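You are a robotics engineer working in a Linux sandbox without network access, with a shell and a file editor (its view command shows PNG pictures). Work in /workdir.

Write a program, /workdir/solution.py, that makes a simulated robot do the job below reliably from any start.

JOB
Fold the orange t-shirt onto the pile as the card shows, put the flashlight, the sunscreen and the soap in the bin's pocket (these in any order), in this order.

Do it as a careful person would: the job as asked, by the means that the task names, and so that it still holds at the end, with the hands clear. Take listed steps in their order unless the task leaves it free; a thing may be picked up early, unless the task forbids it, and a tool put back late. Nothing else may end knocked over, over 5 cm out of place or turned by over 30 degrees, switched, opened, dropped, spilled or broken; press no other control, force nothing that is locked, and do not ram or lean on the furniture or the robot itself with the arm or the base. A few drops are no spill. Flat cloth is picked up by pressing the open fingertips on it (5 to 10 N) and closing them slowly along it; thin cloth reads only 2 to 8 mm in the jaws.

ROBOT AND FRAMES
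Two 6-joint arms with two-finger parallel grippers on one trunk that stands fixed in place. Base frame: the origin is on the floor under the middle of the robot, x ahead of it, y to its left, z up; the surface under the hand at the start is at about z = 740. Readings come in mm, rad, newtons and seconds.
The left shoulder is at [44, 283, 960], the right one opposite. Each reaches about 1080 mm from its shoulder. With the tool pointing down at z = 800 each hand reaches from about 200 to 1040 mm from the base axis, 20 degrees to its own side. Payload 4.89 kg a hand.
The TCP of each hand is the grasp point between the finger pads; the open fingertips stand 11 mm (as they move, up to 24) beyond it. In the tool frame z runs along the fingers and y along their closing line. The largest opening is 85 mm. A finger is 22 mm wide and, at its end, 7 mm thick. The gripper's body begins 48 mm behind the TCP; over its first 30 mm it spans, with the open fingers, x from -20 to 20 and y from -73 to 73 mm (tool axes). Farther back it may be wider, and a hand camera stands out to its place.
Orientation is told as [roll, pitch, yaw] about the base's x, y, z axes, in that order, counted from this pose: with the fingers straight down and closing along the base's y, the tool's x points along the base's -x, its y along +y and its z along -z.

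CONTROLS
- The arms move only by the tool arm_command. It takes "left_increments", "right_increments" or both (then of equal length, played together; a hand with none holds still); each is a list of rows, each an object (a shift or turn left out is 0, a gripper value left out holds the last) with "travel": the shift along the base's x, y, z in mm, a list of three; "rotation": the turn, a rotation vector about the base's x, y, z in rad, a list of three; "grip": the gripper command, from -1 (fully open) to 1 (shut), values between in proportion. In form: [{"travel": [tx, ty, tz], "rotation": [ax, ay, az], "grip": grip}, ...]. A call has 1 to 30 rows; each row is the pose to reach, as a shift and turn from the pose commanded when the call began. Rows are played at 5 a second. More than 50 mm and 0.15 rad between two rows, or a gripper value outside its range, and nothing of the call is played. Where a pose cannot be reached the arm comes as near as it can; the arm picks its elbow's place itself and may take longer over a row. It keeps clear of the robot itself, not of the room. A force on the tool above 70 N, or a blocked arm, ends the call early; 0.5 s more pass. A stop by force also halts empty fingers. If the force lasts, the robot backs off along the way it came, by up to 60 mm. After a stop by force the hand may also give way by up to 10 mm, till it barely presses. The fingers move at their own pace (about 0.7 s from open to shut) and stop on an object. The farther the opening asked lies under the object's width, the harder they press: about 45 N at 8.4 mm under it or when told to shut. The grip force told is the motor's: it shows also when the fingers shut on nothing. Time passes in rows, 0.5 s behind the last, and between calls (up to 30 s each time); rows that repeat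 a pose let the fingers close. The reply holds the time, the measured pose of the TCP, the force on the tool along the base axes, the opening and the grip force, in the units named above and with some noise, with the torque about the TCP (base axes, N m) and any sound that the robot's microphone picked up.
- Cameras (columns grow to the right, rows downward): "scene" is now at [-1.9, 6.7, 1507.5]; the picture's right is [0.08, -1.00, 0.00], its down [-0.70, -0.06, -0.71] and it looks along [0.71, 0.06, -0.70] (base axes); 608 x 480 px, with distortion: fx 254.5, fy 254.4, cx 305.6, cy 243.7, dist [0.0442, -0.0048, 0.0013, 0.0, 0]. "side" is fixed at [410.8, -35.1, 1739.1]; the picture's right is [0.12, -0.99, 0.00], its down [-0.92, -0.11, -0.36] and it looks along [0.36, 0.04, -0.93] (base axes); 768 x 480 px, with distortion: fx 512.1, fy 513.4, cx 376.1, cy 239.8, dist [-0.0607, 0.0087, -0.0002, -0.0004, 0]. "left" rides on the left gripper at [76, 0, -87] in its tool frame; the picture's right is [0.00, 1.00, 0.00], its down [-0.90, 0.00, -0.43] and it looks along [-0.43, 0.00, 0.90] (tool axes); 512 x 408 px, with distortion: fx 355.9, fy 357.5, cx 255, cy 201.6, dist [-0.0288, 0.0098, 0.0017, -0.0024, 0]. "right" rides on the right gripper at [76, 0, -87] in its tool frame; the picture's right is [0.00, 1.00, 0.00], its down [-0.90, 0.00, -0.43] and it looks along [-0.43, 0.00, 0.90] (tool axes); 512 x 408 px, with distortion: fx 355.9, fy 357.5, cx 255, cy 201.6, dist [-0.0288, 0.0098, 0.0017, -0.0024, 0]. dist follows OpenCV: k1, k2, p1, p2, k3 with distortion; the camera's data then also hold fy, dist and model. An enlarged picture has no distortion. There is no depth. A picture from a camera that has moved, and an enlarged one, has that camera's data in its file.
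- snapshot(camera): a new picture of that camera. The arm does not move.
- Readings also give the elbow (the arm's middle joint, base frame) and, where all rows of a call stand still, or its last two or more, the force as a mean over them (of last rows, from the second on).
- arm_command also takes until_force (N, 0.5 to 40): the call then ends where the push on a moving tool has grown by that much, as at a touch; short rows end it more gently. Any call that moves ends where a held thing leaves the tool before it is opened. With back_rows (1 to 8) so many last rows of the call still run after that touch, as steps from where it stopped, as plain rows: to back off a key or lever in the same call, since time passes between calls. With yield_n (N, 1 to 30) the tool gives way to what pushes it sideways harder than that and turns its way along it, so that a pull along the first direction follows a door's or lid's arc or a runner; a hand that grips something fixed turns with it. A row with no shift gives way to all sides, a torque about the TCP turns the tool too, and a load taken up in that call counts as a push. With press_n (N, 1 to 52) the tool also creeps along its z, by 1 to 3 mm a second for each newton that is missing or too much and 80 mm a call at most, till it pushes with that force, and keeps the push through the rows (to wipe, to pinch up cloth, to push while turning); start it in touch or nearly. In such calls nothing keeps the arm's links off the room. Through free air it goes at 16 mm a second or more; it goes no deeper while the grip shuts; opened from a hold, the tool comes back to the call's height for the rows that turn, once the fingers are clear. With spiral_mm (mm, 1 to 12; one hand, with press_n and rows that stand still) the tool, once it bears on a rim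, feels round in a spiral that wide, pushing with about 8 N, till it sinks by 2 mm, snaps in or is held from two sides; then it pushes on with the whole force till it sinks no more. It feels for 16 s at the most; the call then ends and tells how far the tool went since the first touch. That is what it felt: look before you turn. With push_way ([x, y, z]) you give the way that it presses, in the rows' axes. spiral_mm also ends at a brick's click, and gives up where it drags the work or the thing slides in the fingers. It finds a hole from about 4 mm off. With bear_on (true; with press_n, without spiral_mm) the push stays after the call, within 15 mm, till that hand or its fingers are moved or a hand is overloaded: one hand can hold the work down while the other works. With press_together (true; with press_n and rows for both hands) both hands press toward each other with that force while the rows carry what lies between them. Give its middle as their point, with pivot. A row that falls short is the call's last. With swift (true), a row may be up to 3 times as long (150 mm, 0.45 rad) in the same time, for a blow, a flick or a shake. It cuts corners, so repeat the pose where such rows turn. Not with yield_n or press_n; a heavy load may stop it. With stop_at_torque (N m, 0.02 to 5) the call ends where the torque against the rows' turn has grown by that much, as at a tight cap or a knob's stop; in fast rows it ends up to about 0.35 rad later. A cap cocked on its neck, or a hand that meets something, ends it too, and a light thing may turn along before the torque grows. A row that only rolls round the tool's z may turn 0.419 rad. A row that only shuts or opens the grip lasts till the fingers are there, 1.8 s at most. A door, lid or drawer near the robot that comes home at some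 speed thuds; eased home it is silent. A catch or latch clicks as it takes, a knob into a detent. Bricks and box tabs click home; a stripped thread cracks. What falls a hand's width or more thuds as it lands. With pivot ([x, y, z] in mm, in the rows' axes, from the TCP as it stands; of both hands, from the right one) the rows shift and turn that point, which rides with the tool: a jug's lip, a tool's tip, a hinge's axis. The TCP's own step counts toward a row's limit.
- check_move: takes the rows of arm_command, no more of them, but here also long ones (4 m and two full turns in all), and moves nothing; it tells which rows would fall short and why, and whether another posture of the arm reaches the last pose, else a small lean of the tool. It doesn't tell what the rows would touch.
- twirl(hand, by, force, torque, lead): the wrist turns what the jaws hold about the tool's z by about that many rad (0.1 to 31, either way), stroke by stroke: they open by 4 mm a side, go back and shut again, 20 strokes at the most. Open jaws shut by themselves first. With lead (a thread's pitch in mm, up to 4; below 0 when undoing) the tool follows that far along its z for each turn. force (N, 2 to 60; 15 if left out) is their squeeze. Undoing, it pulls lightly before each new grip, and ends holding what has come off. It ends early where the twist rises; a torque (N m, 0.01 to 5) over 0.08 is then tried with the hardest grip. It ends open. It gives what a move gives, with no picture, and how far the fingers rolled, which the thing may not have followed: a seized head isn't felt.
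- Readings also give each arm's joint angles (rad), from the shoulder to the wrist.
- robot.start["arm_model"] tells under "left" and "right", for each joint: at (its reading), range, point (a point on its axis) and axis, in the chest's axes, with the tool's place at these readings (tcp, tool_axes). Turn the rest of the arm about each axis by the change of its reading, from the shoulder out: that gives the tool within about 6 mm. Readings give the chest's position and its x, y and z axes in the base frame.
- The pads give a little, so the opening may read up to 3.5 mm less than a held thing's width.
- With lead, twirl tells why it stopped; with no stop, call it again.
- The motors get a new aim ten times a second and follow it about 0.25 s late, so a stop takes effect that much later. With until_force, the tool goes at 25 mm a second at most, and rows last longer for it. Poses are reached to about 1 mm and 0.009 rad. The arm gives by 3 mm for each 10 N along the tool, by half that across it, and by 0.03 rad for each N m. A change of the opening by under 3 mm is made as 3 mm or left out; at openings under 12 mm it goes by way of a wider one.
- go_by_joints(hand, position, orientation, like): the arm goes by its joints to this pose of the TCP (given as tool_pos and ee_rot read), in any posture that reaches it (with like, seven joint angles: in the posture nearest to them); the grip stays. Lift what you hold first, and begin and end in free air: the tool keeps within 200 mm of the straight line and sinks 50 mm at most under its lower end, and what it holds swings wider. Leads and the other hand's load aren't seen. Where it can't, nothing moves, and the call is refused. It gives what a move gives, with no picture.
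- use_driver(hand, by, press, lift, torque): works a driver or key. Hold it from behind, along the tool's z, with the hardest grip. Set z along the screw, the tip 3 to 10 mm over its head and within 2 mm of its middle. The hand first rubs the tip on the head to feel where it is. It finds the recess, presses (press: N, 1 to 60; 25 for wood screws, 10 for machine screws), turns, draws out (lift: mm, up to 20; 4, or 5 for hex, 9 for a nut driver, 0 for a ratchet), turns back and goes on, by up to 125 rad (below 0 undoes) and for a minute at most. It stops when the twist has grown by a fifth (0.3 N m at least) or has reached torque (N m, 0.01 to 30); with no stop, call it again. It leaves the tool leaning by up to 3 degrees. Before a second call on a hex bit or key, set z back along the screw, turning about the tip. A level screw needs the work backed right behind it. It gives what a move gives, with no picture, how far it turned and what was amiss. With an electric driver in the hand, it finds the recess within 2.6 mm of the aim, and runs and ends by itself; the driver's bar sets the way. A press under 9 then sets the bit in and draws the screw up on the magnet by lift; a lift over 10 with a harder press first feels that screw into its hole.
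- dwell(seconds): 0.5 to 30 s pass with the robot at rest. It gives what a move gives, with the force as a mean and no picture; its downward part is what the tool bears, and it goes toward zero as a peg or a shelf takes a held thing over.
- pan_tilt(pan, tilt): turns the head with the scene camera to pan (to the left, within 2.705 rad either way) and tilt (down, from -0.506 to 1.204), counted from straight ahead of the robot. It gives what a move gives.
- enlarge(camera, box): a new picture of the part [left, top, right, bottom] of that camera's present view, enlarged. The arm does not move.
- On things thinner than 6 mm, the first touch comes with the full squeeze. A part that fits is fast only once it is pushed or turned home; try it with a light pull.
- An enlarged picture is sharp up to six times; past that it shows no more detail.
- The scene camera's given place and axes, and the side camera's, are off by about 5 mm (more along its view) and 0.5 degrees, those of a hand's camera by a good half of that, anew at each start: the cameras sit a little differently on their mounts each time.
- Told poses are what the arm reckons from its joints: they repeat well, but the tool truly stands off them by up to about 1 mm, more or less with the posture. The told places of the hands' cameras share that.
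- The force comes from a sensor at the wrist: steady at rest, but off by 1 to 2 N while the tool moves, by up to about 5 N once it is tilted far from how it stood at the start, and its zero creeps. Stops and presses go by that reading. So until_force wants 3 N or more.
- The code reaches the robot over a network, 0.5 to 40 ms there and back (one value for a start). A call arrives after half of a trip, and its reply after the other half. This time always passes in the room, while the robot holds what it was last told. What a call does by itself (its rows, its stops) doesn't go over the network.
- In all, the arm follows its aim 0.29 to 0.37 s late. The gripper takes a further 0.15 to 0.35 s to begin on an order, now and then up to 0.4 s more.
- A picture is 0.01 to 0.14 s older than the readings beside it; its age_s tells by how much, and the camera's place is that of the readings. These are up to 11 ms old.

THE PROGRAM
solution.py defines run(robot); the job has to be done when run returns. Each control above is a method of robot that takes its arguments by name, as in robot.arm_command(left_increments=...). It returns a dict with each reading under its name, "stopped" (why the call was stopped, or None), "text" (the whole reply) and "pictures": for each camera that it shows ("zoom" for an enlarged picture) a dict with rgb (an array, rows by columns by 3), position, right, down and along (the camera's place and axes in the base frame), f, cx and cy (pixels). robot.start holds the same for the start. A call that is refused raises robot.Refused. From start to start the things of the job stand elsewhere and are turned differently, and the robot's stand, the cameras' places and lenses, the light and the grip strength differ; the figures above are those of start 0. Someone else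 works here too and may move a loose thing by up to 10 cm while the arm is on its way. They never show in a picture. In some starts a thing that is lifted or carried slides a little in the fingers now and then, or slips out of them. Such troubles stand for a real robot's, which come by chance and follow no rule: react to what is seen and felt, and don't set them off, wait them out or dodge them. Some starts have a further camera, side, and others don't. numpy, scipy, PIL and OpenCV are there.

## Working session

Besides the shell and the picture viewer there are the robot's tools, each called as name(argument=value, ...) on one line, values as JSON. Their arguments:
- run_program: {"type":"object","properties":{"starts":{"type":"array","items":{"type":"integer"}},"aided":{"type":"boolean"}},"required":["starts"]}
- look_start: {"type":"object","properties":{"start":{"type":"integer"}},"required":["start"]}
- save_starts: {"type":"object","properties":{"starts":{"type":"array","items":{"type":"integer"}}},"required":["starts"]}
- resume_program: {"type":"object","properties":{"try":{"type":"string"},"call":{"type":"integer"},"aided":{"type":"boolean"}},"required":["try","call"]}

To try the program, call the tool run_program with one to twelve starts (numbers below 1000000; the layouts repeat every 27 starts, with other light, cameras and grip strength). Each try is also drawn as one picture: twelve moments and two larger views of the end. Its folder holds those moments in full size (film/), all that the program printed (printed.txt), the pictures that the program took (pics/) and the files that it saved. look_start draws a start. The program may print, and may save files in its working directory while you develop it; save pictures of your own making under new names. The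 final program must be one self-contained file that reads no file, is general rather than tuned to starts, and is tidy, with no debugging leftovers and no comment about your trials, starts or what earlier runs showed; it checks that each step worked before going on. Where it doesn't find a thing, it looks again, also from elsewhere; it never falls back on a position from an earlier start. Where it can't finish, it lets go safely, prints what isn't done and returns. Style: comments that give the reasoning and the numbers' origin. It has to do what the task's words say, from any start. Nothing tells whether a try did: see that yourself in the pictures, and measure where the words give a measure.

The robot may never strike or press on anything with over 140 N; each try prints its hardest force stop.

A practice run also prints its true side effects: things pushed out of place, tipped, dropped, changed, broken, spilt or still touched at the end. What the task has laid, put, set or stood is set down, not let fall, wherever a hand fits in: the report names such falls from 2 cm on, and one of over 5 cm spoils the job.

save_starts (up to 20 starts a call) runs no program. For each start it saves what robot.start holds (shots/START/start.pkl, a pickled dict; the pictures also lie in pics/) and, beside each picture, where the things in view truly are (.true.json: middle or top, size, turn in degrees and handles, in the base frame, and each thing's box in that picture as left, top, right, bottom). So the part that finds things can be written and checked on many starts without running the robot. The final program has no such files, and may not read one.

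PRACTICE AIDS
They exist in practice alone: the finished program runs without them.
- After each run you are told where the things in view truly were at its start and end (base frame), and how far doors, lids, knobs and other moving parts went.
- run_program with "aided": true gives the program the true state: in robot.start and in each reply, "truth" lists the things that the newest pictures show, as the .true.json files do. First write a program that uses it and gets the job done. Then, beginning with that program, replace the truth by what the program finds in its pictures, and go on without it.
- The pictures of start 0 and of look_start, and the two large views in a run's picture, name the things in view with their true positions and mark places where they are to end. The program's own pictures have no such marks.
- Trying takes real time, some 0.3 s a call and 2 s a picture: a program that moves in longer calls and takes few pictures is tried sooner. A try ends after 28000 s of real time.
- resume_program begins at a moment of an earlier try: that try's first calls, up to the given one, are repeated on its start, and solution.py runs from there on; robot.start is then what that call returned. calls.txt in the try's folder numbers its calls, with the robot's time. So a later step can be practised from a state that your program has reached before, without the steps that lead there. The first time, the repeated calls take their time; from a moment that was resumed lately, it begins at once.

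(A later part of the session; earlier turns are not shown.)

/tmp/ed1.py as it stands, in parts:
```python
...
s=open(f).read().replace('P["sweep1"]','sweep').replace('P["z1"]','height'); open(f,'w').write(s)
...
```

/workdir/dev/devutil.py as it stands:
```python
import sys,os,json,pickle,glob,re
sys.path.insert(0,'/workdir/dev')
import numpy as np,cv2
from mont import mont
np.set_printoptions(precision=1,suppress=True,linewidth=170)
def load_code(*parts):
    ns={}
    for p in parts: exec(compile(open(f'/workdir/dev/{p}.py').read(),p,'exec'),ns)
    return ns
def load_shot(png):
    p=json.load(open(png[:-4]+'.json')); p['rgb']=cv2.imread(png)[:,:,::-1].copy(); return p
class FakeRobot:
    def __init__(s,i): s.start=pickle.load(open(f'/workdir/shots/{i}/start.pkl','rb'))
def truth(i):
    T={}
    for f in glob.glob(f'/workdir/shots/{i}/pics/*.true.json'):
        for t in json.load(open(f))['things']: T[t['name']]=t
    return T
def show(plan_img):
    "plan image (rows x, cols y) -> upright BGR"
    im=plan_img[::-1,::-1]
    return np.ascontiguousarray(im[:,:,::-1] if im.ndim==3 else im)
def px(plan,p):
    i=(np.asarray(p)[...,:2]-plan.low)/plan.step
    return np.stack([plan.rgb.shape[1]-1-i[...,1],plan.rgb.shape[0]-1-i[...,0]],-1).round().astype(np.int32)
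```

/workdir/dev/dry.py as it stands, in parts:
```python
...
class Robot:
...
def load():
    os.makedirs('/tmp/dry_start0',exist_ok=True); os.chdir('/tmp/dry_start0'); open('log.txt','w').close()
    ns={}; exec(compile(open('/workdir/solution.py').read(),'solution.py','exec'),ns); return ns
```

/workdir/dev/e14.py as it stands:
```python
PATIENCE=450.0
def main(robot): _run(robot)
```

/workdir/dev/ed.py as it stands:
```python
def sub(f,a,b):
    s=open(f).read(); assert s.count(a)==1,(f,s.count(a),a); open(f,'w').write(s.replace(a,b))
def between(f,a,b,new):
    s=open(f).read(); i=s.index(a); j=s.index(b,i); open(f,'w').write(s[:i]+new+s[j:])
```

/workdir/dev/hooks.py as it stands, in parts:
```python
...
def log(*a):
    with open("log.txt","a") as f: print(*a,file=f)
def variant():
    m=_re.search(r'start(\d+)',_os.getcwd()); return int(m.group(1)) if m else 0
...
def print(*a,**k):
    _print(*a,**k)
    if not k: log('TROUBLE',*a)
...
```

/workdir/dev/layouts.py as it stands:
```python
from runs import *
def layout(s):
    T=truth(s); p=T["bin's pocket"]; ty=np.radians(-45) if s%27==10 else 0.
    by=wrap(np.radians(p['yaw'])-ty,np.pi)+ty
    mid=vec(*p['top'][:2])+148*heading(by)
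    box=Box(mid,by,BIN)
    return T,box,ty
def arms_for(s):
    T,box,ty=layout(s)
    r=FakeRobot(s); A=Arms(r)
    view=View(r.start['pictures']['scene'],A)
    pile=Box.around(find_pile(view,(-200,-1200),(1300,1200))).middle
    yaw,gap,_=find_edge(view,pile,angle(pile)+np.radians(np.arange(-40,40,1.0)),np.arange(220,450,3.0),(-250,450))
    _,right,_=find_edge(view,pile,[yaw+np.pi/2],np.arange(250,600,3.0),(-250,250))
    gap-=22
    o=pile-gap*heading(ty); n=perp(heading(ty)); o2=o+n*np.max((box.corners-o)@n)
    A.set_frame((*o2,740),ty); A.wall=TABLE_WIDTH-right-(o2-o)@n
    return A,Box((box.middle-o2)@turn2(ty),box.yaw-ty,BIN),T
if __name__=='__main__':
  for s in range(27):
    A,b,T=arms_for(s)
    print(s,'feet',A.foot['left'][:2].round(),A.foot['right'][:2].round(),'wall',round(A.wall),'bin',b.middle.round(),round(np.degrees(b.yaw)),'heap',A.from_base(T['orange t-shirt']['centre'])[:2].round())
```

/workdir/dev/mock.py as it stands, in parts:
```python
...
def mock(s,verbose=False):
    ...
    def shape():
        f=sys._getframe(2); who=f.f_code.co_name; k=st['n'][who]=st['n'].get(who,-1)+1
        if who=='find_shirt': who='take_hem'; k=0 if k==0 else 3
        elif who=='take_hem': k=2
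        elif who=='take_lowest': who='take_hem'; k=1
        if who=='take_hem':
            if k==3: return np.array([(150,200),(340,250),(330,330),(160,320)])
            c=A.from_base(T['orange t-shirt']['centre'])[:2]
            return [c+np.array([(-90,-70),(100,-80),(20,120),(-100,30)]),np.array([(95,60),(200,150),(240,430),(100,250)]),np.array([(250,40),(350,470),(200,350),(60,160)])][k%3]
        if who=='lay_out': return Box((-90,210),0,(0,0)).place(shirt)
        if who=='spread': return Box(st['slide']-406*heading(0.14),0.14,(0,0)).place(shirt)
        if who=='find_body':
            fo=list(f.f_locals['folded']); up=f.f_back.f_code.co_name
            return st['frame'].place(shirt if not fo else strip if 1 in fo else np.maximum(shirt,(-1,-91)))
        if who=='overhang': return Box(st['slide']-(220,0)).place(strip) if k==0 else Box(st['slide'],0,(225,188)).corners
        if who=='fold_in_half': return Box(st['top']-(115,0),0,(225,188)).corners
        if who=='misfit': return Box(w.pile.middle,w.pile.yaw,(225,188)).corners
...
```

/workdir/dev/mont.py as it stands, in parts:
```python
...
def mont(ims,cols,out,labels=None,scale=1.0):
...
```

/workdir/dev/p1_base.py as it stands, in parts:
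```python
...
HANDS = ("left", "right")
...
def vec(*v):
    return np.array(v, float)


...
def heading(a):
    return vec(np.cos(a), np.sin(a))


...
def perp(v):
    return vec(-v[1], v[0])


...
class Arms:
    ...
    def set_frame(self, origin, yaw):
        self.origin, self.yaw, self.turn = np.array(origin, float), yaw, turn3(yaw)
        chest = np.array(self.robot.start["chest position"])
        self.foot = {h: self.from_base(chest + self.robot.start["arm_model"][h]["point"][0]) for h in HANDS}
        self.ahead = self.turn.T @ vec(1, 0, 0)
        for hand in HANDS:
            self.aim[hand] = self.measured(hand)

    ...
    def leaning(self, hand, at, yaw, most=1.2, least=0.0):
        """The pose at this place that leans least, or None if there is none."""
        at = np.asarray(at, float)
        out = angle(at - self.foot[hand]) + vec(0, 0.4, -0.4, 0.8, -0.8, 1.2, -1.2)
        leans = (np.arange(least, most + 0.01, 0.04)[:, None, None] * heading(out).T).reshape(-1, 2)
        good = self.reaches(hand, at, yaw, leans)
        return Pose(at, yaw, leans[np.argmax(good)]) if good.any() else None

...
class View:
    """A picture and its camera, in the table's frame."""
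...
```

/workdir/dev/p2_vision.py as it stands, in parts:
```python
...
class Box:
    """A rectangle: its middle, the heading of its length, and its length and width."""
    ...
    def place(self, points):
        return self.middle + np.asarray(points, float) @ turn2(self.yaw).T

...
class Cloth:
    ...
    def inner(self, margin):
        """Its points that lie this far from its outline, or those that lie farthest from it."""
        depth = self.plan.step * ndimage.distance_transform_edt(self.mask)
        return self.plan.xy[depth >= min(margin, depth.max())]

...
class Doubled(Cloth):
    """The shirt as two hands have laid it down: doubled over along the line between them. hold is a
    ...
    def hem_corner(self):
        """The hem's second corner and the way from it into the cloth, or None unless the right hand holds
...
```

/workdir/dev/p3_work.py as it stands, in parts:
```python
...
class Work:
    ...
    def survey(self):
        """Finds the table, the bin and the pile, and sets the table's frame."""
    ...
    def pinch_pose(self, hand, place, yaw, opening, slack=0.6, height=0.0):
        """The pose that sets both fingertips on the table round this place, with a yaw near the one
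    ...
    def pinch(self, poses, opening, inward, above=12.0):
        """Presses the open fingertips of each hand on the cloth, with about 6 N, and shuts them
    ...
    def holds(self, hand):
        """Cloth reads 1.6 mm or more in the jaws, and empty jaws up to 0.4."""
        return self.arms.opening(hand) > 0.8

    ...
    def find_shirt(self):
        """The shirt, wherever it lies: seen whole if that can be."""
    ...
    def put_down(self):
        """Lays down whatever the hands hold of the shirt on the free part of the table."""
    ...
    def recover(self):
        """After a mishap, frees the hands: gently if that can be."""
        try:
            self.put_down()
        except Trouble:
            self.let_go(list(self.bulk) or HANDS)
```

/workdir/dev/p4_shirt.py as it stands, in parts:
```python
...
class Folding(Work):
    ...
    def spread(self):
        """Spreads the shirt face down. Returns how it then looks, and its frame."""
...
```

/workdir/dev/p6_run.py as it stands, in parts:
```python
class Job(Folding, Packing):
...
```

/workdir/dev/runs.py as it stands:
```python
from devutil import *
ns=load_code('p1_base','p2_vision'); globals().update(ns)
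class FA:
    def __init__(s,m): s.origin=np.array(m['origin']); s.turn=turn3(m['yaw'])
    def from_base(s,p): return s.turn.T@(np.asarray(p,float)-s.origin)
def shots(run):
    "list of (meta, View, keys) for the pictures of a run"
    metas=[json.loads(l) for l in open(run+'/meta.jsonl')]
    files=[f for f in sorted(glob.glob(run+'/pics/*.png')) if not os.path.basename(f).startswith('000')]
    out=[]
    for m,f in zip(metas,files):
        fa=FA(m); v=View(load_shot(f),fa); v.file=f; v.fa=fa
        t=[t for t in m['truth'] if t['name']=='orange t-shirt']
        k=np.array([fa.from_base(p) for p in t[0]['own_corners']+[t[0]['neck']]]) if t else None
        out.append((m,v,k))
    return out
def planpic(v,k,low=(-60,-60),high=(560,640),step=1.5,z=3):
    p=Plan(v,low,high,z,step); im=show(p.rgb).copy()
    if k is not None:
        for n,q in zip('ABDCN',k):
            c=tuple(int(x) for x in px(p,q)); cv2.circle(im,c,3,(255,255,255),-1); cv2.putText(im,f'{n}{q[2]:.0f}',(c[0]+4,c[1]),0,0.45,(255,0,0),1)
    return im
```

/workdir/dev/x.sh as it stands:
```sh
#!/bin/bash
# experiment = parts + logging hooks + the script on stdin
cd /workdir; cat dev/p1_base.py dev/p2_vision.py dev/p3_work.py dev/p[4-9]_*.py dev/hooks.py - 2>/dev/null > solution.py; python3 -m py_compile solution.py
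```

```bash
cd /workdir/dev; python3 - <<'E'
from ed import *
sub('mock.py',"""if who=='find_shirt': who='take_hem'""","""if who=='__init__': who='take_hem'
        if who=='find_shirt': who='take_hem'""")
sub('mock.py',"""[(250,40),(350,470),(200,350),(60,160)])][k%3]""","""[(250,40),(350,470),(200,350),(22,190)])][k%3]""")
E
./x.sh < e14.py; python3 layouts.py | cut -c1-130; time python3 mock.py 0,7,10 | cut -c1-400
```

```text
0 feet [-518.  234.] [-518. -606.] wall 644 bin [ 241. -165.] -10 heap [342. 174.]
1 feet [-572.  400.] [-572. -440.] wall 662 bin [ 217. -143.] 3 heap [300. 183.]
2 feet [-560.  313.] [-560. -527.] wall 620 bin [ 249. -171.] -12 heap [319. 172.]
3 feet [-548.  304.] [-548. -536.] wall 631 bin [ 297. -153.] 6 heap [258. 212.]
4 feet [-511.  396.] [-511. -444.] wall 721 bin [ 223. -136.] -1 heap [343. 233.]
5 feet [-526.  415.] [-526. -425.] wall 732 bin [ 252. -146.] 4 heap [288. 285.]
6 feet [-562.  382.] [-562. -458.] wall 753 bin [ 286. -146.] -4 heap [305. 230.]
7 feet [-564.  230.] [-564. -610.] wall 589 bin [ 248. -159.] -8 heap [306. 123.]
8 feet [-513.  217.] [-513. -623.] wall 627 bin [ 250. -174.] 13 heap [312. 200.]
9 feet [-531.  255.] [-531. -585.] wall 666 bin [ 225. -162.] 9 heap [221. 212.]
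10 feet [-823.  315.] [-229. -279.] wall 748 bin [ 236. -149.] 5 heap [219. 328.]
11 feet [-516.  282.] [-516. -558.] wall 700 bin [ 264. -132.] 0 heap [337. 254.]
12 feet [-565.  252.] [-565. -588.] wall 673 bin [ 255. -156.] 7 heap [292. 156.]
13 feet [-520.  198.] [-520. -642.] wall 662 bin [ 229. -159.] 8 heap [332. 167.]
14 feet [-518.  140.] [-518. -700.] wall 669 bin [ 238. -174.] -13 heap [294. 209.]
15 feet [-512.  299.] [-512. -541.] wall 608 bin [ 233. -149.] 5 heap [297. 185.]
16 feet [-519.  267.] [-519. -573.] wall 687 bin [ 259. -139.] -2 heap [247. 278.]
17 feet [-513.  197.] [-513. -643.] wall 620 bin [ 250. -139.] 2 heap [240. 166.]
18 feet [-519.  245.] [-519. -595.] wall 668 bin [ 265. -136.] 1 heap [292. 161.]
19 feet [-559.  275.] [-559. -565.] wall 632 bin [ 264. -165.] 10 heap [316. 166.]
20 feet [-506.  342.] [-506. -498.] wall 654 bin [ 264. -180.] 15 heap [236. 203.]
21 feet [-504.  180.] [-504. -660.] wall 647 bin [ 277. -146.] 4 heap [231. 161.]
22 feet [-521.  199.] [-521. -641.] wall 604 bin [ 254. -174.] 13 heap [274. 100.]
23 feet [-526.  359.] [-526. -481.] wall 669 bin [ 259. -162.] -9 heap [276. 181.]
24 feet [-524.  191.] [-524. -649.] wall 650 bin [ 274. -146.] -4 heap [314. 167.]
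25 feet [-521.  272.] [-521. -568.] wall 683 bin [ 227. -153.] -6 heap [269. 259.]
26 feet [-583.  329.] [-583. -511.] wall 580 bin [ 209. -143.] -3 heap [267. 102.]
0 True t=155 cpu 2.8 turns 2 touch 5 lay_on_pile/bite:l
7 True t=158 cpu 2.6 turns 3 touch 5 
10 False('it takes both hands to lay the shirt on the pile, and one does not reach there',) t=0 cpu 0.0 turns 0 touch 0 
real	0m6.842s
user	0m6.671s
sys	0m0.365s
```

look_start(start=10)

```text
t: 0.0
left_tool_pos: [465.5, -88.8, 997.6]
left_ee_rot: [0.0, -0.002, 0.0]
left_force: [0.0, 0.0, 0.0]
left_wrist_torque: [0.0, 0.0, 0.0]
left_grip_width: 85.3
left_grasp_force: 0.0
left_joint angles: [0.691, 0.389, 0.0, 1.475, 1.866, 1.571, 0.691]
left_elbow: [180.1, 312.0, 1353.1]
right_tool_pos: [207.6, -914.8, 1044.0]
right_ee_rot: [0.0, 0.0, 0.0]
right_force: [0.0, 0.0, 0.0]
right_wrist_torque: [0.0, 0.0, 0.0]
right_grip_width: 85.3
right_grasp_force: 0.1
right_joint angles: [-1.543, 0.045, 0.0, 1.778, 1.824, 1.571, -1.543]
right_elbow: [68.0, -438.8, 1384.9]
chest position: [0.1, 0.0, 959.9]
chest axes: [[1.0, 0.0, 0.0], [0.0, 1.0, 0.0], [0.0, 0.0, 1.0]]
head pan, tilt: [-0.794, 0.78]
pictures: runs/028_start10/pics/000_scene.png, runs/028_start10/pics/000_right.png, runs/028_start10/pics/000_left.png, runs/028_start10/pics/000_side.png
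```

View /workdir/runs/028_start10/pics/000_scene.png

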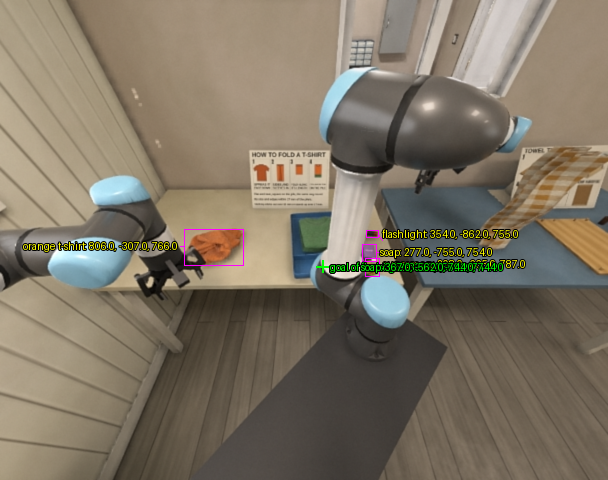

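```bash
cd /workdir/dev; cat > l10.py <<'E'
from dry import *
import layouts
ns=load(); vec=ns['vec']; HANDS=ns['HANDS']
A0,b,T=layouts.arms_for(10); r=Robot(10,None); w=ns['Job'](r); A=w.arms; A.set_frame(A0.origin,A0.yaw); A.wall=A0.wall
print(A.foot, b.middle, b.yaw, b.place((53,0)))
for h in HANDS:
  for z in (0,90,400):
    print(h,z)
    for x in range(450,-151,-75):
        print('%5d'%x,' '.join((lambda p:'%3.1f'%np.linalg.norm(p.lean) if p else ' . ')(A.leaning(h,vec(x,y,z),ns['angle'](vec(x,y)-A.foot[h][:2]),1.3)) for y in range(550,-351,-75)))
print('y    ',' '.join('%3d'%y for y in range(550,-351,-75)))
E
python3 l10.py
```

```text
{'left': array([-822.6,  315. ,  219.9]), 'right': array([-228.7, -278.9,  219.9])} [ 236.2 -149.4] 0.08726646259971638 [ 289.  -144.8]
left 0
  450  .   .   .   .   .   .   .   .   .   .   .   .   . 
  375  .   .   .   .   .   .   .   .   .   .   .   .   . 
  300  .   .   .   .   .   .   .   .   .   .   .   .   . 
  225 0.9 0.8 0.7 0.6 0.6 0.7 0.8  .   .   .   .   .   . 
  150 0.4 0.3 0.3 0.2 0.3 0.3 0.4 0.4 0.6 0.8  .   .   . 
   75 0.1 0.0 0.0 0.0 0.0 0.0 0.1 0.1 0.2 0.4 0.6 0.9  . 
    0 0.0 0.0 0.0 0.0 0.0 0.0 0.0 0.0 0.0 0.1 0.2 0.4 0.7
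  -75 0.0 0.0 0.0 0.0 0.0 0.0 0.0 0.0 0.0 0.0 0.0 0.2 0.4
 -150 0.0 0.0 0.0 0.0 0.0 0.0 0.0 0.0 0.0 0.0 0.0 0.2 0.4
left 90
  450  .   .   .   .   .   .   .   .   .   .   .   .   . 
  375  .   .   .   .   .   .   .   .   .   .   .   .   . 
  300  .   .   .   .   .   .   .   .   .   .   .   .   . 
  225 0.8 0.7 0.6 0.6 0.6 0.7 0.8 1.0  .   .   .   .   . 
  150 0.4 0.3 0.3 0.3 0.3 0.3 0.4 0.5 0.6 0.8  .   .   . 
   75 0.1 0.0 0.0 0.0 0.0 0.0 0.1 0.2 0.3 0.4 0.6 0.8  . 
    0 0.0 0.0 0.0 0.0 0.0 0.0 0.0 0.0 0.0 0.1 0.3 0.4 0.7
  -75 0.0 0.0 0.0 0.0 0.0 0.0 0.0 0.0 0.0 0.0 0.0 0.2 0.4
 -150 0.0 0.0 0.0 0.0 0.0 0.0 0.0 0.0 0.0 0.0 0.0 0.0 0.2
left 400
  450  .   .   .   .   .   .   .   .   .   .   .   .   . 
  375  .   .   .   .   .   .   .   .   .   .   .   .   . 
  300  .   .   .   .   .   .   .   .   .   .   .   .   . 
  225 1.2 1.0 1.0 1.0 1.0 1.0 1.1  .   .   .   .   .   . 
  150 0.7 0.7 0.6 0.6 0.6 0.7 0.7 0.8 0.9 1.1  .   .   . 
   75 0.5 0.4 0.4 0.4 0.4 0.4 0.4 0.5 0.6 0.7 0.9 1.2  . 
    0 0.2 0.2 0.2 0.2 0.2 0.2 0.2 0.3 0.4 0.5 0.6 0.8 1.0
  -75 0.0 0.0 0.0 0.0 0.0 0.0 0.0 0.1 0.2 0.3 0.4 0.6 0.7
 -150 0.0 0.0 0.0 0.0 0.0 0.0 0.0 0.0 0.0 0.1 0.2 0.4 0.5
right 0
  450 0.9 0.4 0.2 0.0 0.0 0.0 0.0 0.0 0.0 0.0 0.0 0.0 0.0
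  375 0.5 0.2 0.0 0.0 0.0 0.0 0.0 0.0 0.0 0.0 0.0 0.0 0.0
  300 0.3 0.0 0.0 0.0 0.0 0.0 0.0 0.0 0.0 0.0 0.0 0.0 0.3
  225 0.2 0.0 0.0 0.0 0.0 0.0 0.0 0.0 0.0 0.0 0.0 0.4 0.7
  150 0.0 0.0 0.0 0.0 0.0 0.0 0.0 0.0 0.0 0.0 0.6 1.0  . 
   75 0.0 0.0 0.0 0.0 0.0 0.0 0.0 0.0 0.0 1.0  .   .   . 
    0 0.0 0.0 0.0 0.0 0.0 0.0 0.0 0.0  .   .   .   .   . 
  -75 0.0 0.0 0.0 0.0 0.0 0.0 0.0  .   .   .   .   .   . 
 -150 0.0 0.0 0.0 0.0 0.0 0.0 0.0  .   .   .   .   .   . 
right 90
  450 0.8 0.5 0.2 0.0 0.0 0.0 0.0 0.0 0.0 0.0 0.0 0.0 0.0
  375 0.5 0.2 0.0 0.0 0.0 0.0 0.0 0.0 0.0 0.0 0.0 0.0 0.0
  300 0.3 0.1 0.0 0.0 0.0 0.0 0.0 0.0 0.0 0.0 0.0 0.0 0.0
  225 0.2 0.0 0.0 0.0 0.0 0.0 0.0 0.0 0.0 0.0 0.0 0.0 0.0
  150 0.0 0.0 0.0 0.0 0.0 0.0 0.0 0.0 0.0 0.0 0.0 0.0 0.0
   75 0.0 0.0 0.0 0.0 0.0 0.0 0.0 0.0 0.0 0.0 1.0 1.0 1.0
    0 0.0 0.0 0.0 0.0 0.0 0.0 0.0 0.0 0.0  .   .   .   . 
  -75 0.0 0.0 0.0 0.0 0.0 0.0 0.0 0.0  .   .   .   .   . 
 -150 0.0 0.0 0.0 0.0 0.0 0.0 0.0 1.0  .   .   .   .   . 
right 400
  450 1.2 0.8 0.6 0.4 0.3 0.1 0.0 0.0 0.0 0.0 0.0 0.0 0.0
  375 0.8 0.6 0.4 0.2 0.1 0.0 0.0 0.0 0.0 0.0 0.0 0.0 0.0
  300 0.7 0.4 0.3 0.1 0.0 0.0 0.0 0.0 0.0 0.0 0.0 0.0 0.0
  225 0.5 0.3 0.1 0.0 0.0 0.0 0.0 0.0 0.0 0.0 0.0 0.0 0.0
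  150 0.4 0.2 0.0 0.0 0.0 0.0 0.0 0.0 0.0 0.0 0.0 0.0 0.0
   75 0.3 0.1 0.0 0.0 0.0 0.0 0.0 0.0 0.0 0.0 0.0 0.0 0.0
    0 0.3 0.0 0.0 0.0 0.0 0.0 0.0 0.0 0.0 0.0 0.0 0.0 0.0
  -75 0.2 0.0 0.0 0.0 0.0 0.0 0.0 0.0 0.0 0.0 0.0 0.0 0.0
 -150 0.2 0.0 0.0 0.0 0.0 0.0 0.0 0.0 0.0 0.0 0.0 0.0 0.0
y     550 475 400 325 250 175 100  25 -50 -125 -200 -275 -350
```

```bash
cd /workdir/dev; cat > e18.py <<'E'
def main(robot):
    j=Job(robot); j.survey()
    c=j.find_shirt(); inner=c.inner(25); rng=np.random.default_rng(variant()); p=inner[rng.integers(len(inner))]
    j.pinch({'left':j.pinch_pose('left',p,0.0,40.0,1.2)},40.0,vec(-1,0),above=45); j.put_down()
    log('HEAPED',j.arms.reply['t'])
    while j.arms.reply['t']<190:
        try:
            j.spread(); print('SPREAD',j.arms.reply['t']); break
        except Trouble as trouble:
            print(trouble)
            if any(j.holds(hand) for hand in j.bulk): j.state="heap"
            j.recover()
E
./x.sh < e14.py; python3 mock.py 1,14,21,26 | cut -c1-300; ./x.sh < e18.py
```

```text
1 True t=150 cpu 2.3 turns 2 touch 5 
14 True t=160 cpu 2.3 turns 3 touch 5 fold_in_half:l slide/slide/touch:r
21 True t=160 cpu 2.4 turns 3 touch 5 fold_in_half:l
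26 True t=152 cpu 2.5 turns 2 touch 5 spread/take_hem/lay_diagonal:l take_hem/lay_diagonal/let_go:l
```

run_program(starts=[28,29,31,34,35,36,40,41,43,46,49,53], aided=true)

```text
start 28: the program ran to its end; ended at 205 s after 98 calls; force stops 0; side effects: none; picture: runs/029_start28/film.png
truly, at the start (base frame, mm): orange t-shirt middle [932.0, 203.0, 766.0], its own corners (two of the hem, then the upper outer ends) [[947.0, 192.0, 741.0], [929.0, 256.0, 741.0], [917.0, 296.0, 745.0], [977.0, 115.0, 741.0]], the middle of its top edge [961.0, 314.0, 741.0], 23% lying open; flashlight middle [922.0, -415.0, 755.0], turned 94.0 degrees; bin's pocket top [701.0, -131.0, 744.0], turned -177.0 degrees; sunscreen middle [907.0, -311.0, 787.0], turned -160.0 degrees; soap middle [736.0, -391.0, 754.0], turned -66.0 degrees
truly, at the end (base frame, mm): orange t-shirt middle [850.0, 281.0, 748.0], its own corners (two of the hem, then the upper outer ends) [[1022.0, 398.0, 747.0], [1082.0, 349.0, 742.0], [798.0, 357.0, 741.0], [674.0, 353.0, 747.0]], the middle of its top edge [674.0, 170.0, 742.0], 56% lying open; flashlight middle [922.0, -415.0, 755.0], turned 94.0 degrees; bin's pocket top [701.0, -131.0, 744.0], turned -177.0 degrees; sunscreen middle [907.0, -311.0, 787.0], turned -160.0 degrees; soap middle [736.0, -391.0, 754.0], turned -66.0 degrees
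the left hand cannot get at the shirt
the shirt does not lie face down with its hem nearest

start 29: the program ran to its end; ended at 157 s after 69 calls; force stops 0; side effects: none; picture: runs/029_start29/film.png
truly, at the start (base frame, mm): orange t-shirt middle [939.0, 279.0, 766.0], its own corners (two of the hem, then the upper outer ends) [[957.0, 277.0, 741.0], [912.0, 326.0, 741.0], [883.0, 356.0, 745.0], [1018.0, 221.0, 741.0]], the middle of its top edge [914.0, 392.0, 741.0], 24% lying open; flashlight middle [948.0, -303.0, 755.0], turned 61.0 degrees; bin's pocket top [724.0, -33.0, 744.0], turned 168.0 degrees; sunscreen middle [867.0, -358.0, 787.0], turned 44.0 degrees; soap middle [736.0, -376.0, 754.0], turned -57.0 degrees
truly, at the end (base frame, mm): orange t-shirt middle [895.0, 350.0, 746.0], its own corners (two of the hem, then the upper outer ends) [[685.0, 218.0, 746.0], [654.0, 470.0, 751.0], [972.0, 513.0, 741.0], [974.0, 211.0, 741.0]], the middle of its top edge [1095.0, 367.0, 743.0], 84% lying open; flashlight middle [948.0, -303.0, 755.0], turned 61.0 degrees; bin's pocket top [724.0, -33.0, 744.0], turned 168.0 degrees; sunscreen middle [867.0, -358.0, 787.0], turned 44.0 degrees; soap middle [736.0, -376.0, 754.0], turned -57.0 degrees
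SPREAD 157.4

start 31: the program ran to its end; ended at 285 s after 135 calls; force stops 0; side effects: none; picture: runs/029_start31/film.png
truly, at the start (base frame, mm): orange t-shirt middle [914.0, 257.0, 766.0], its own corners (two of the hem, then the upper outer ends) [[931.0, 249.0, 741.0], [902.0, 309.0, 741.0], [883.0, 347.0, 745.0], [974.0, 179.0, 741.0]], the middle of its top edge [923.0, 372.0, 741.0], 24% lying open; flashlight middle [942.0, -351.0, 755.0], turned 13.0 degrees; bin's pocket top [646.0, -109.0, 744.0], turned 179.0 degrees; sunscreen middle [734.0, -287.0, 787.0], turned -159.0 degrees; soap middle [717.0, -439.0, 754.0], turned 118.0 degrees; folded green t-shirt middle [846.0, -115.0, 775.0], turned -90.0 degrees; camp bin middle [793.0, -111.0, 758.0], turned -91.0 degrees; folded green t-shirt middle [845.0, -113.0, 754.0], turned -92.0 degrees
truly, at the end (base frame, mm): orange t-shirt middle [841.0, 260.0, 762.0], its own corners (two of the hem, then the upper outer ends) [[813.0, 228.0, 741.0], [746.0, 278.0, 781.0], [879.0, 312.0, 783.0], [777.0, 350.0, 741.0]], the middle of its top edge [918.0, 352.0, 741.0], 24% lying open; flashlight middle [942.0, -351.0, 755.0], turned 13.0 degrees; bin's pocket top [646.0, -109.0, 744.0], turned 179.0 degrees; sunscreen middle [734.0, -287.0, 787.0], turned -159.0 degrees; soap middle [717.0, -439.0, 754.0], turned 118.0 degrees; folding card middle [1141.0, 30.0, 873.0], turned -83.0 degrees; folded green t-shirt middle [846.0, -115.0, 775.0], turned -90.0 degrees; folded green t-shirt middle [845.0, -113.0, 754.0], turned -92.0 degrees; camp bin middle [793.0, -111.0, 758.0], turned -91.0 degrees
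the shirt does not lie face down with its hem nearest
the hem is not to be found

start 34: the program ran to its end; ended at 230 s after 103 calls; force stops 0; side effects: none; picture: runs/029_start34/film.png
truly, at the start (base frame, mm): orange t-shirt middle [930.0, 312.0, 766.0], its own corners (two of the hem, then the upper outer ends) [[947.0, 304.0, 741.0], [918.0, 364.0, 741.0], [899.0, 402.0, 745.0], [990.0, 234.0, 741.0]], the middle of its top edge [938.0, 427.0, 741.0], 24% lying open; flashlight middle [897.0, -264.0, 755.0], turned 71.0 degrees; bin's pocket top [725.0, 51.0, 744.0], turned 172.0 degrees; sunscreen middle [938.0, -358.0, 787.0], turned -134.0 degrees; soap middle [778.0, -239.0, 754.0], turned 99.0 degrees
truly, at the end (base frame, mm): orange t-shirt middle [891.0, 428.0, 746.0], its own corners (two of the hem, then the upper outer ends) [[702.0, 258.0, 745.0], [644.0, 522.0, 753.0], [903.0, 610.0, 741.0], [1033.0, 238.0, 744.0]], the middle of its top edge [1089.0, 486.0, 742.0], 87% lying open; flashlight middle [897.0, -264.0, 755.0], turned 71.0 degrees; bin's pocket top [725.0, 51.0, 744.0], turned 172.0 degrees; sunscreen middle [938.0, -358.0, 787.0], turned -134.0 degrees; soap middle [778.0, -239.0, 754.0], turned 99.0 degrees
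SPREAD 229.7

start 35: the program ran to its end; ended at 256 s after 114 calls; force stops 0; side effects: none; picture: runs/029_start35/film.png
truly, at the start (base frame, mm): orange t-shirt middle [885.0, 403.0, 766.0], its own corners (two of the hem, then the upper outer ends) [[904.0, 402.0, 741.0], [855.0, 447.0, 741.0], [823.0, 476.0, 745.0], [969.0, 352.0, 741.0]], the middle of its top edge [852.0, 513.0, 741.0], 24% lying open; flashlight middle [946.0, -243.0, 755.0], turned -180.0 degrees; bin's pocket top [679.0, -4.0, 744.0], turned -167.0 degrees; sunscreen middle [626.0, -225.0, 787.0], turned -163.0 degrees; soap middle [750.0, -221.0, 754.0], turned 92.0 degrees
truly, at the end (base frame, mm): orange t-shirt middle [857.0, 457.0, 746.0], its own corners (two of the hem, then the upper outer ends) [[616.0, 557.0, 742.0], [647.0, 311.0, 744.0], [994.0, 284.0, 747.0], [907.0, 640.0, 743.0]], the middle of its top edge [1040.0, 462.0, 742.0], 85% lying open; flashlight middle [946.0, -243.0, 755.0], turned -180.0 degrees; bin's pocket top [679.0, -4.0, 744.0], turned -167.0 degrees; sunscreen middle [626.0, -225.0, 787.0], turned -163.0 degrees; soap middle [750.0, -221.0, 754.0], turned 92.0 degrees
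the move was stopped: stopped in row 11 (left hand): the held thing left the tool; the commanded pose is now the measured one
the left hand cannot get at the shirt
the shirt does not lie face down with its hem nearest

start 36: the program ran to its end; ended at 101 s after 44 calls; force stops 0; side effects: none; picture: runs/029_start36/film.png
truly, at the start (base frame, mm): orange t-shirt middle [812.0, 377.0, 766.0], its own corners (two of the hem, then the upper outer ends) [[831.0, 378.0, 741.0], [776.0, 417.0, 741.0], [741.0, 440.0, 745.0], [903.0, 338.0, 741.0]], the middle of its top edge [764.0, 482.0, 741.0], 24% lying open; flashlight middle [846.0, -230.0, 755.0], turned 100.0 degrees; bin's pocket top [670.0, -21.0, 744.0], turned -171.0 degrees; sunscreen middle [658.0, -257.0, 787.0], turned 42.0 degrees; soap middle [713.0, -342.0, 754.0], turned 109.0 degrees; camp bin middle [817.0, 2.0, 758.0], turned -81.0 degrees; folded green t-shirt middle [869.0, 7.0, 775.0], turned -80.0 degrees; folded green t-shirt middle [869.0, 16.0, 754.0], turned -83.0 degrees
truly, at the end (base frame, mm): orange t-shirt middle [857.0, 421.0, 745.0], its own corners (two of the hem, then the upper outer ends) [[651.0, 243.0, 742.0], [614.0, 538.0, 750.0], [921.0, 598.0, 741.0], [969.0, 235.0, 741.0]], the middle of its top edge [1052.0, 455.0, 742.0], 89% lying open; flashlight middle [846.0, -230.0, 755.0], turned 100.0 degrees; bin's pocket top [670.0, -21.0, 744.0], turned -171.0 degrees; sunscreen middle [658.0, -257.0, 787.0], turned 42.0 degrees; soap middle [713.0, -342.0, 754.0], turned 109.0 degrees
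SPREAD 101.1

start 40: the program ran to its end; ended at 90 s after 44 calls; force stops 0; side effects: none; picture: runs/029_start40/film.png
truly, at the start (base frame, mm): orange t-shirt middle [912.0, 389.0, 766.0], its own corners (two of the hem, then the upper outer ends) [[929.0, 382.0, 741.0], [898.0, 441.0, 741.0], [877.0, 478.0, 745.0], [975.0, 313.0, 741.0]], the middle of its top edge [916.0, 504.0, 741.0], 24% lying open; flashlight middle [872.0, -213.0, 755.0], turned -107.0 degrees; bin's pocket top [662.0, 42.0, 744.0], turned -172.0 degrees; sunscreen middle [642.0, -298.0, 787.0], turned -52.0 degrees; soap middle [693.0, -187.0, 754.0], turned 94.0 degrees; camp bin middle [808.0, 62.0, 758.0], turned -82.0 degrees; folded green t-shirt middle [861.0, 66.0, 775.0], turned -81.0 degrees
truly, at the end (base frame, mm): orange t-shirt middle [842.0, 486.0, 745.0], its own corners (two of the hem, then the upper outer ends) [[630.0, 335.0, 749.0], [604.0, 592.0, 749.0], [897.0, 658.0, 741.0], [975.0, 404.0, 752.0]], the middle of its top edge [1048.0, 506.0, 742.0], 87% lying open; flashlight middle [872.0, -213.0, 755.0], turned -107.0 degrees; bin's pocket top [662.0, 42.0, 744.0], turned -172.0 degrees; sunscreen middle [642.0, -298.0, 787.0], turned -52.0 degrees; soap middle [693.0, -187.0, 754.0], turned 94.0 degrees
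SPREAD 90.1

start 41: the program ran to its end; ended at 183 s after 82 calls; force stops 0; side effects: none; picture: runs/029_start41/film.png
truly, at the start (base frame, mm): orange t-shirt middle [872.0, 489.0, 766.0], its own corners (two of the hem, then the upper outer ends) [[890.0, 482.0, 741.0], [857.0, 541.0, 741.0], [836.0, 577.0, 745.0], [936.0, 414.0, 741.0]], the middle of its top edge [875.0, 604.0, 741.0], 24% lying open; flashlight middle [890.0, -156.0, 755.0], turned -85.0 degrees; bin's pocket top [672.0, 139.0, 744.0], turned 167.0 degrees; sunscreen middle [761.0, -177.0, 787.0], turned -80.0 degrees; soap middle [659.0, -124.0, 754.0], turned -62.0 degrees; camp bin middle [817.0, 107.0, 758.0], turned -103.0 degrees
truly, at the end (base frame, mm): orange t-shirt middle [838.0, 530.0, 744.0], its own corners (two of the hem, then the upper outer ends) [[624.0, 348.0, 753.0], [597.0, 657.0, 752.0], [914.0, 675.0, 741.0], [979.0, 412.0, 755.0]], the middle of its top edge [1039.0, 550.0, 742.0], 92% lying open; flashlight middle [890.0, -156.0, 755.0], turned -85.0 degrees; bin's pocket top [672.0, 139.0, 744.0], turned 167.0 degrees; sunscreen middle [761.0, -177.0, 787.0], turned -80.0 degrees; soap middle [659.0, -124.0, 754.0], turned -62.0 degrees
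SPREAD 182.5

start 43: the program ran to its end; ended at 259 s after 113 calls; force stops 0; side effects: none; picture: runs/029_start43/film.png
truly, at the start (base frame, mm): orange t-shirt middle [826.0, 431.0, 766.0], its own corners (two of the hem, then the upper outer ends) [[844.0, 431.0, 741.0], [793.0, 473.0, 741.0], [760.0, 499.0, 745.0], [913.0, 385.0, 741.0]], the middle of its top edge [785.0, 539.0, 741.0], 24% lying open; flashlight middle [892.0, -199.0, 755.0], turned 125.0 degrees; bin's pocket top [690.0, 19.0, 744.0], turned 178.0 degrees; sunscreen middle [722.0, -340.0, 787.0], turned -163.0 degrees; soap middle [779.0, -228.0, 754.0], turned -113.0 degrees; camp bin middle [838.0, 14.0, 758.0], turned -92.0 degrees
truly, at the end (base frame, mm): orange t-shirt middle [862.0, 379.0, 761.0], its own corners (two of the hem, then the upper outer ends) [[787.0, 409.0, 742.0], [722.0, 351.0, 751.0], [882.0, 392.0, 775.0], [787.0, 407.0, 748.0]], the middle of its top edge [893.0, 454.0, 759.0], 25% lying open; flashlight middle [892.0, -199.0, 755.0], turned 125.0 degrees; bin's pocket top [690.0, 19.0, 744.0], turned 178.0 degrees; sunscreen middle [722.0, -340.0, 787.0], turned -163.0 degrees; soap middle [779.0, -228.0, 754.0], turned -113.0 degrees; folded green t-shirt middle [889.0, 11.0, 754.0], turned -93.0 degrees; folded green t-shirt middle [891.0, 9.0, 775.0], turned -91.0 degrees; camp bin middle [838.0, 14.0, 758.0], turned -92.0 degrees
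the hem is not to be found

start 46: the program ran to its end; ended at 302 s after 129 calls; force stops 0; side effects: none; picture: runs/029_start46/film.png
truly, at the start (base frame, mm): orange t-shirt middle [935.0, 311.0, 766.0], its own corners (two of the hem, then the upper outer ends) [[950.0, 300.0, 741.0], [935.0, 365.0, 741.0], [924.0, 405.0, 745.0], [977.0, 222.0, 741.0]], the middle of its top edge [968.0, 421.0, 741.0], 24% lying open; flashlight middle [812.0, -265.0, 755.0], turned 13.0 degrees; bin's pocket top [738.0, -46.0, 744.0], turned -170.0 degrees; sunscreen middle [875.0, -370.0, 787.0], turned -147.0 degrees; soap middle [769.0, -365.0, 754.0], turned -48.0 degrees; camp bin middle [883.0, -20.0, 758.0], turned -80.0 degrees
truly, at the end (base frame, mm): orange t-shirt middle [883.0, 391.0, 746.0], its own corners (two of the hem, then the upper outer ends) [[633.0, 486.0, 742.0], [684.0, 231.0, 745.0], [998.0, 290.0, 741.0], [946.0, 547.0, 741.0]], the middle of its top edge [1087.0, 420.0, 743.0], 84% lying open; flashlight middle [812.0, -265.0, 755.0], turned 13.0 degrees; bin's pocket top [738.0, -46.0, 744.0], turned -170.0 degrees; sunscreen middle [875.0, -370.0, 787.0], turned -147.0 degrees; soap middle [769.0, -365.0, 754.0], turned -48.0 degrees
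the shirt does not lie face down with its hem nearest
the shirt does not lie face down with its hem nearest

start 49: the program ran to its end; ended at 150 s after 65 calls; force stops 0; side effects: none; picture: runs/029_start49/film.png
truly, at the start (base frame, mm): orange t-shirt middle [855.0, 321.0, 766.0], its own corners (two of the hem, then the upper outer ends) [[872.0, 312.0, 741.0], [846.0, 373.0, 741.0], [830.0, 412.0, 745.0], [910.0, 239.0, 741.0]], the middle of its top edge [871.0, 435.0, 741.0], 24% lying open; flashlight middle [812.0, -195.0, 755.0], turned -160.0 degrees; bin's pocket top [690.0, 14.0, 744.0], turned -167.0 degrees; sunscreen middle [699.0, -174.0, 787.0], turned 176.0 degrees; soap middle [636.0, -275.0, 754.0], turned 116.0 degrees; camp bin middle [834.0, 47.0, 758.0], turned -77.0 degrees; folded green t-shirt middle [886.0, 57.0, 775.0], turned -76.0 degrees; folded green t-shirt middle [885.0, 66.0, 754.0], turned -78.0 degrees
truly, at the end (base frame, mm): orange t-shirt middle [844.0, 480.0, 744.0], its own corners (two of the hem, then the upper outer ends) [[637.0, 301.0, 751.0], [601.0, 599.0, 745.0], [897.0, 707.0, 741.0], [986.0, 392.0, 752.0]], the middle of its top edge [1044.0, 510.0, 742.0], 92% lying open; flashlight middle [812.0, -195.0, 755.0], turned -160.0 degrees; bin's pocket top [690.0, 14.0, 744.0], turned -167.0 degrees; sunscreen middle [699.0, -174.0, 787.0], turned 176.0 degrees; soap middle [636.0, -275.0, 754.0], turned 116.0 degrees
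SPREAD 149.4

start 53: the program ran to its end; ended at 164 s after 74 calls; force stops 0; side effects: none; picture: runs/029_start53/film.png
truly, at the start (base frame, mm): orange t-shirt middle [910.0, 193.0, 766.0], its own corners (two of the hem, then the upper outer ends) [[926.0, 183.0, 741.0], [902.0, 245.0, 741.0], [886.0, 285.0, 745.0], [963.0, 109.0, 741.0]], the middle of its top edge [928.0, 306.0, 741.0], 24% lying open; flashlight middle [979.0, -338.0, 755.0], turned 10.0 degrees; bin's pocket top [704.0, -44.0, 744.0], turned 177.0 degrees; sunscreen middle [934.0, -254.0, 787.0], turned 160.0 degrees; soap middle [780.0, -409.0, 754.0], turned 114.0 degrees
truly, at the end (base frame, mm): orange t-shirt middle [889.0, 340.0, 744.0], its own corners (two of the hem, then the upper outer ends) [[680.0, 151.0, 744.0], [646.0, 464.0, 749.0], [975.0, 482.0, 741.0], [990.0, 155.0, 741.0]], the middle of its top edge [1088.0, 371.0, 742.0], 93% lying open; flashlight middle [979.0, -338.0, 755.0], turned 10.0 degrees; bin's pocket top [704.0, -44.0, 744.0], turned 177.0 degrees; sunscreen middle [934.0, -254.0, 787.0], turned 160.0 degrees; soap middle [780.0, -409.0, 754.0], turned 114.0 degrees
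the shirt does not lie face down with its hem nearest
SPREAD 163.6
```

```bash
cd /workdir/runs; python3 - <<'E'
import re,glob,numpy as np,ast
for f in sorted(glob.glob('/workdir/runs/029*/log.txt')):
    L=open(f).read().split('\n'); out=[]; ctx=''
    for i,l in enumerate(L):
        if l.startswith('['): ctx=l.split()[2]; t=re.search(r' t=(\d+)',l).group(1)
        if l.startswith('  tip'):
            p=re.search(r'\[ *(\S+) +(\S+?) *\]',l).groups(); k=np.array(re.search(r'keys \[(.*)\]',l).group(1).split(),float); s='%s%d'%('ABDCN'[k.argmin()],k.min())
            if 'take_lowest' in ctx: out.append('R:%s(%s,%s)'%(s,*p))
            elif 'find_shirt' in ctx: out.append('\n  %s first L:%s'%(t,s))
            elif 'take_hem' in ctx and L[i+1].startswith('  corner'): out.append('c:'+s+('-' if 'None' in L[i+1][:15] else '+'))
            elif 'take_hem' in ctx or 'let_go' in ctx: out.append('\n  %s sh L:%s'%(t,s))
        if l.startswith('TROUBLE'): out.append('<'+l[8:45]+'>')
        if 'snap picture<look<spread' in l: out.append('LAID')
    print(f.split('/')[-2],' '.join(out).replace('.',''))
E
```

```text
029_start28 
  28 first L:B47 R:N40(158,112) c:C7+ <the left hand cannot get at the shirt> 
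  71 first L:B46 R:N65(76,56) c:C3- 
  103 sh L:A46 R:N39(74,102) c:C7- 
  143 sh L:A37 R:N42(36,174) c:C13+ LAID <the shirt does not lie face down with>
029_start29 
  24 first L:B0 R:C33(-6,34) R:C8(-14,56) R:C2(28,54) c:N55- 
  86 sh L:N82 R:A20(32,46) c:B2+ LAID <SPREAD 1574>
029_start31 
  27 first L:A69 R:N43(68,66) c:C16+ LAID <the shirt does not lie face down with> 
  90 first L:N43 R:B9(52,40) c:A42- 
  130 sh L:C17 R:B91(96,114) c:A5- 
  163 sh L:D56 R:B100(120,102) c:A4- 
  197 sh L:D26 R:B77(144,94) c:A23- 
  232 sh L:N38 R:B103(22,94) c:A10- 
  268 sh L:D22 <the hem is not to be found>
029_start34 
  26 first L:N74 R:B45(12,92) R:B10(66,70) c:A4- 
  73 sh L:B47 R:C5(30,108) c:N51- 
  113 sh L:N80 R:A3(92,12) R:A8(74,46) c:B19+ LAID LAID <SPREAD 2297>
029_start35 
  27 first L:A23 R:N25(8,46) R:N43(112,18) c:D15+ <the move was stopped: stopped in row > 
  96 first L:B70 R:N61(-26,78) R:N60(42,58) c:D27- 
  140 sh L:C5 R:B54(96,98) c:A104+ <the left hand cannot get at the shirt> 
  186 first L:N53 R:B28(114,14) c:A33+ LAID <the shirt does not lie face down with>
029_start36 
  29 first L:N43 R:A22(100,14) c:B10+ LAID <SPREAD 1011>
029_start40 
  25 first L:N50 R:A8(114,96) c:B8+ LAID <SPREAD 901>
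029_start41 
  24 first L:B37 R:C95(124,38) c:D48- 
  60 sh L:C7 R:B27(54,62) c:D13- 
  99 sh L:D131 R:A7(82,8) R:A7(90,42) c:B26+ LAID <SPREAD 1825>
029_start43 
  29 first L:D42 R:A3(80,60) c:C13- 
  65 sh L:C117 R:B56(96,122) c:A5- 
  103 sh L:N108 R:A7(58,26) c:B2- 
  137 sh L:D15 R:A9(-12,58) R:A7(56,40) c:C18- 
  189 sh L:N44 R:A8(8,70) R:A6(44,72) c:D11- 
  241 sh L:C56 <the hem is not to be found>
029_start46 
  30 first L:B53 R:N17(132,26) c:C4+ LAID <the shirt does not lie face down with> 
  103 first L:N85 R:A43(-8,76) R:A55(58,52) c:B26- 
  156 sh L:N45 R:A39(30,54) c:B9- 
  192 sh L:C60 R:B6(118,-4) c:D11- 
  232 sh L:N54 R:B12(24,126) c:A7+ LAID <the shirt does not lie face down with>
029_start49 
  30 first L:C17 R:D23(-22,50) R:B12(182,-30) c:D11- 
  81 sh L:N56 R:A6(64,24) c:B4+ LAID <SPREAD 1494>
029_start53 
  26 first L:A81 R:N44(18,102) c:C7+ LAID <the shirt does not lie face down with> 
  92 first L:N60 R:A4(32,40) c:B8+ LAID <SPREAD 1636>
```

```bash
cd /workdir/dev; cat > dh1.py <<'E'
from runs import *
import pickle
out=[]
for run in sorted(glob.glob('/workdir/runs/029_*')):
    for m,v,k in shots(run):
        if m['who'][:3]==['picture','look','take_hem']:
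            R=np.array(m['hands']['right']); 
            r='ABDCN'[np.argmin(np.linalg.norm(k[:,:2]-R[:2],axis=1))]
            l='ABDCN'[np.argmax((k[:,:2]-R[:2])@heading(1.35)-0.5*(k[:,:2]-R[:2])@perp(heading(1.35)))]
            d=dict(v.__dict__); d.pop('fa'); out.append(dict(run=run[-11:],n=m['n'],v=d,k=k,R=R,first=False,cls=''.join({'A':'h','B':'h','C':'s','D':'s','N':'n'}[c] for c in l+r)))
pickle.dump(out,open('/tmp/diag3.pkl','wb'))
out.sort(key=lambda x:x['cls']); ims=[];names=[]
for x in out:
    v=View.__new__(View); v.__dict__.update(x['v']); c=Doubled(v,Box(x['R'][:2],1.35))
    ims.append(planpic(v,x['k'],step=2.8,low=(-10,-20),high=(400,540))); names.append(f"{x['run'][-2:]}:{x['n']} {x['cls']} {'+' if c.hem_corner() else '-'}")
mont(ims,8,'/workdir/view/a.png',names,1.0); print(len(out))
E
python3 dh1.py
```

```text
38
```

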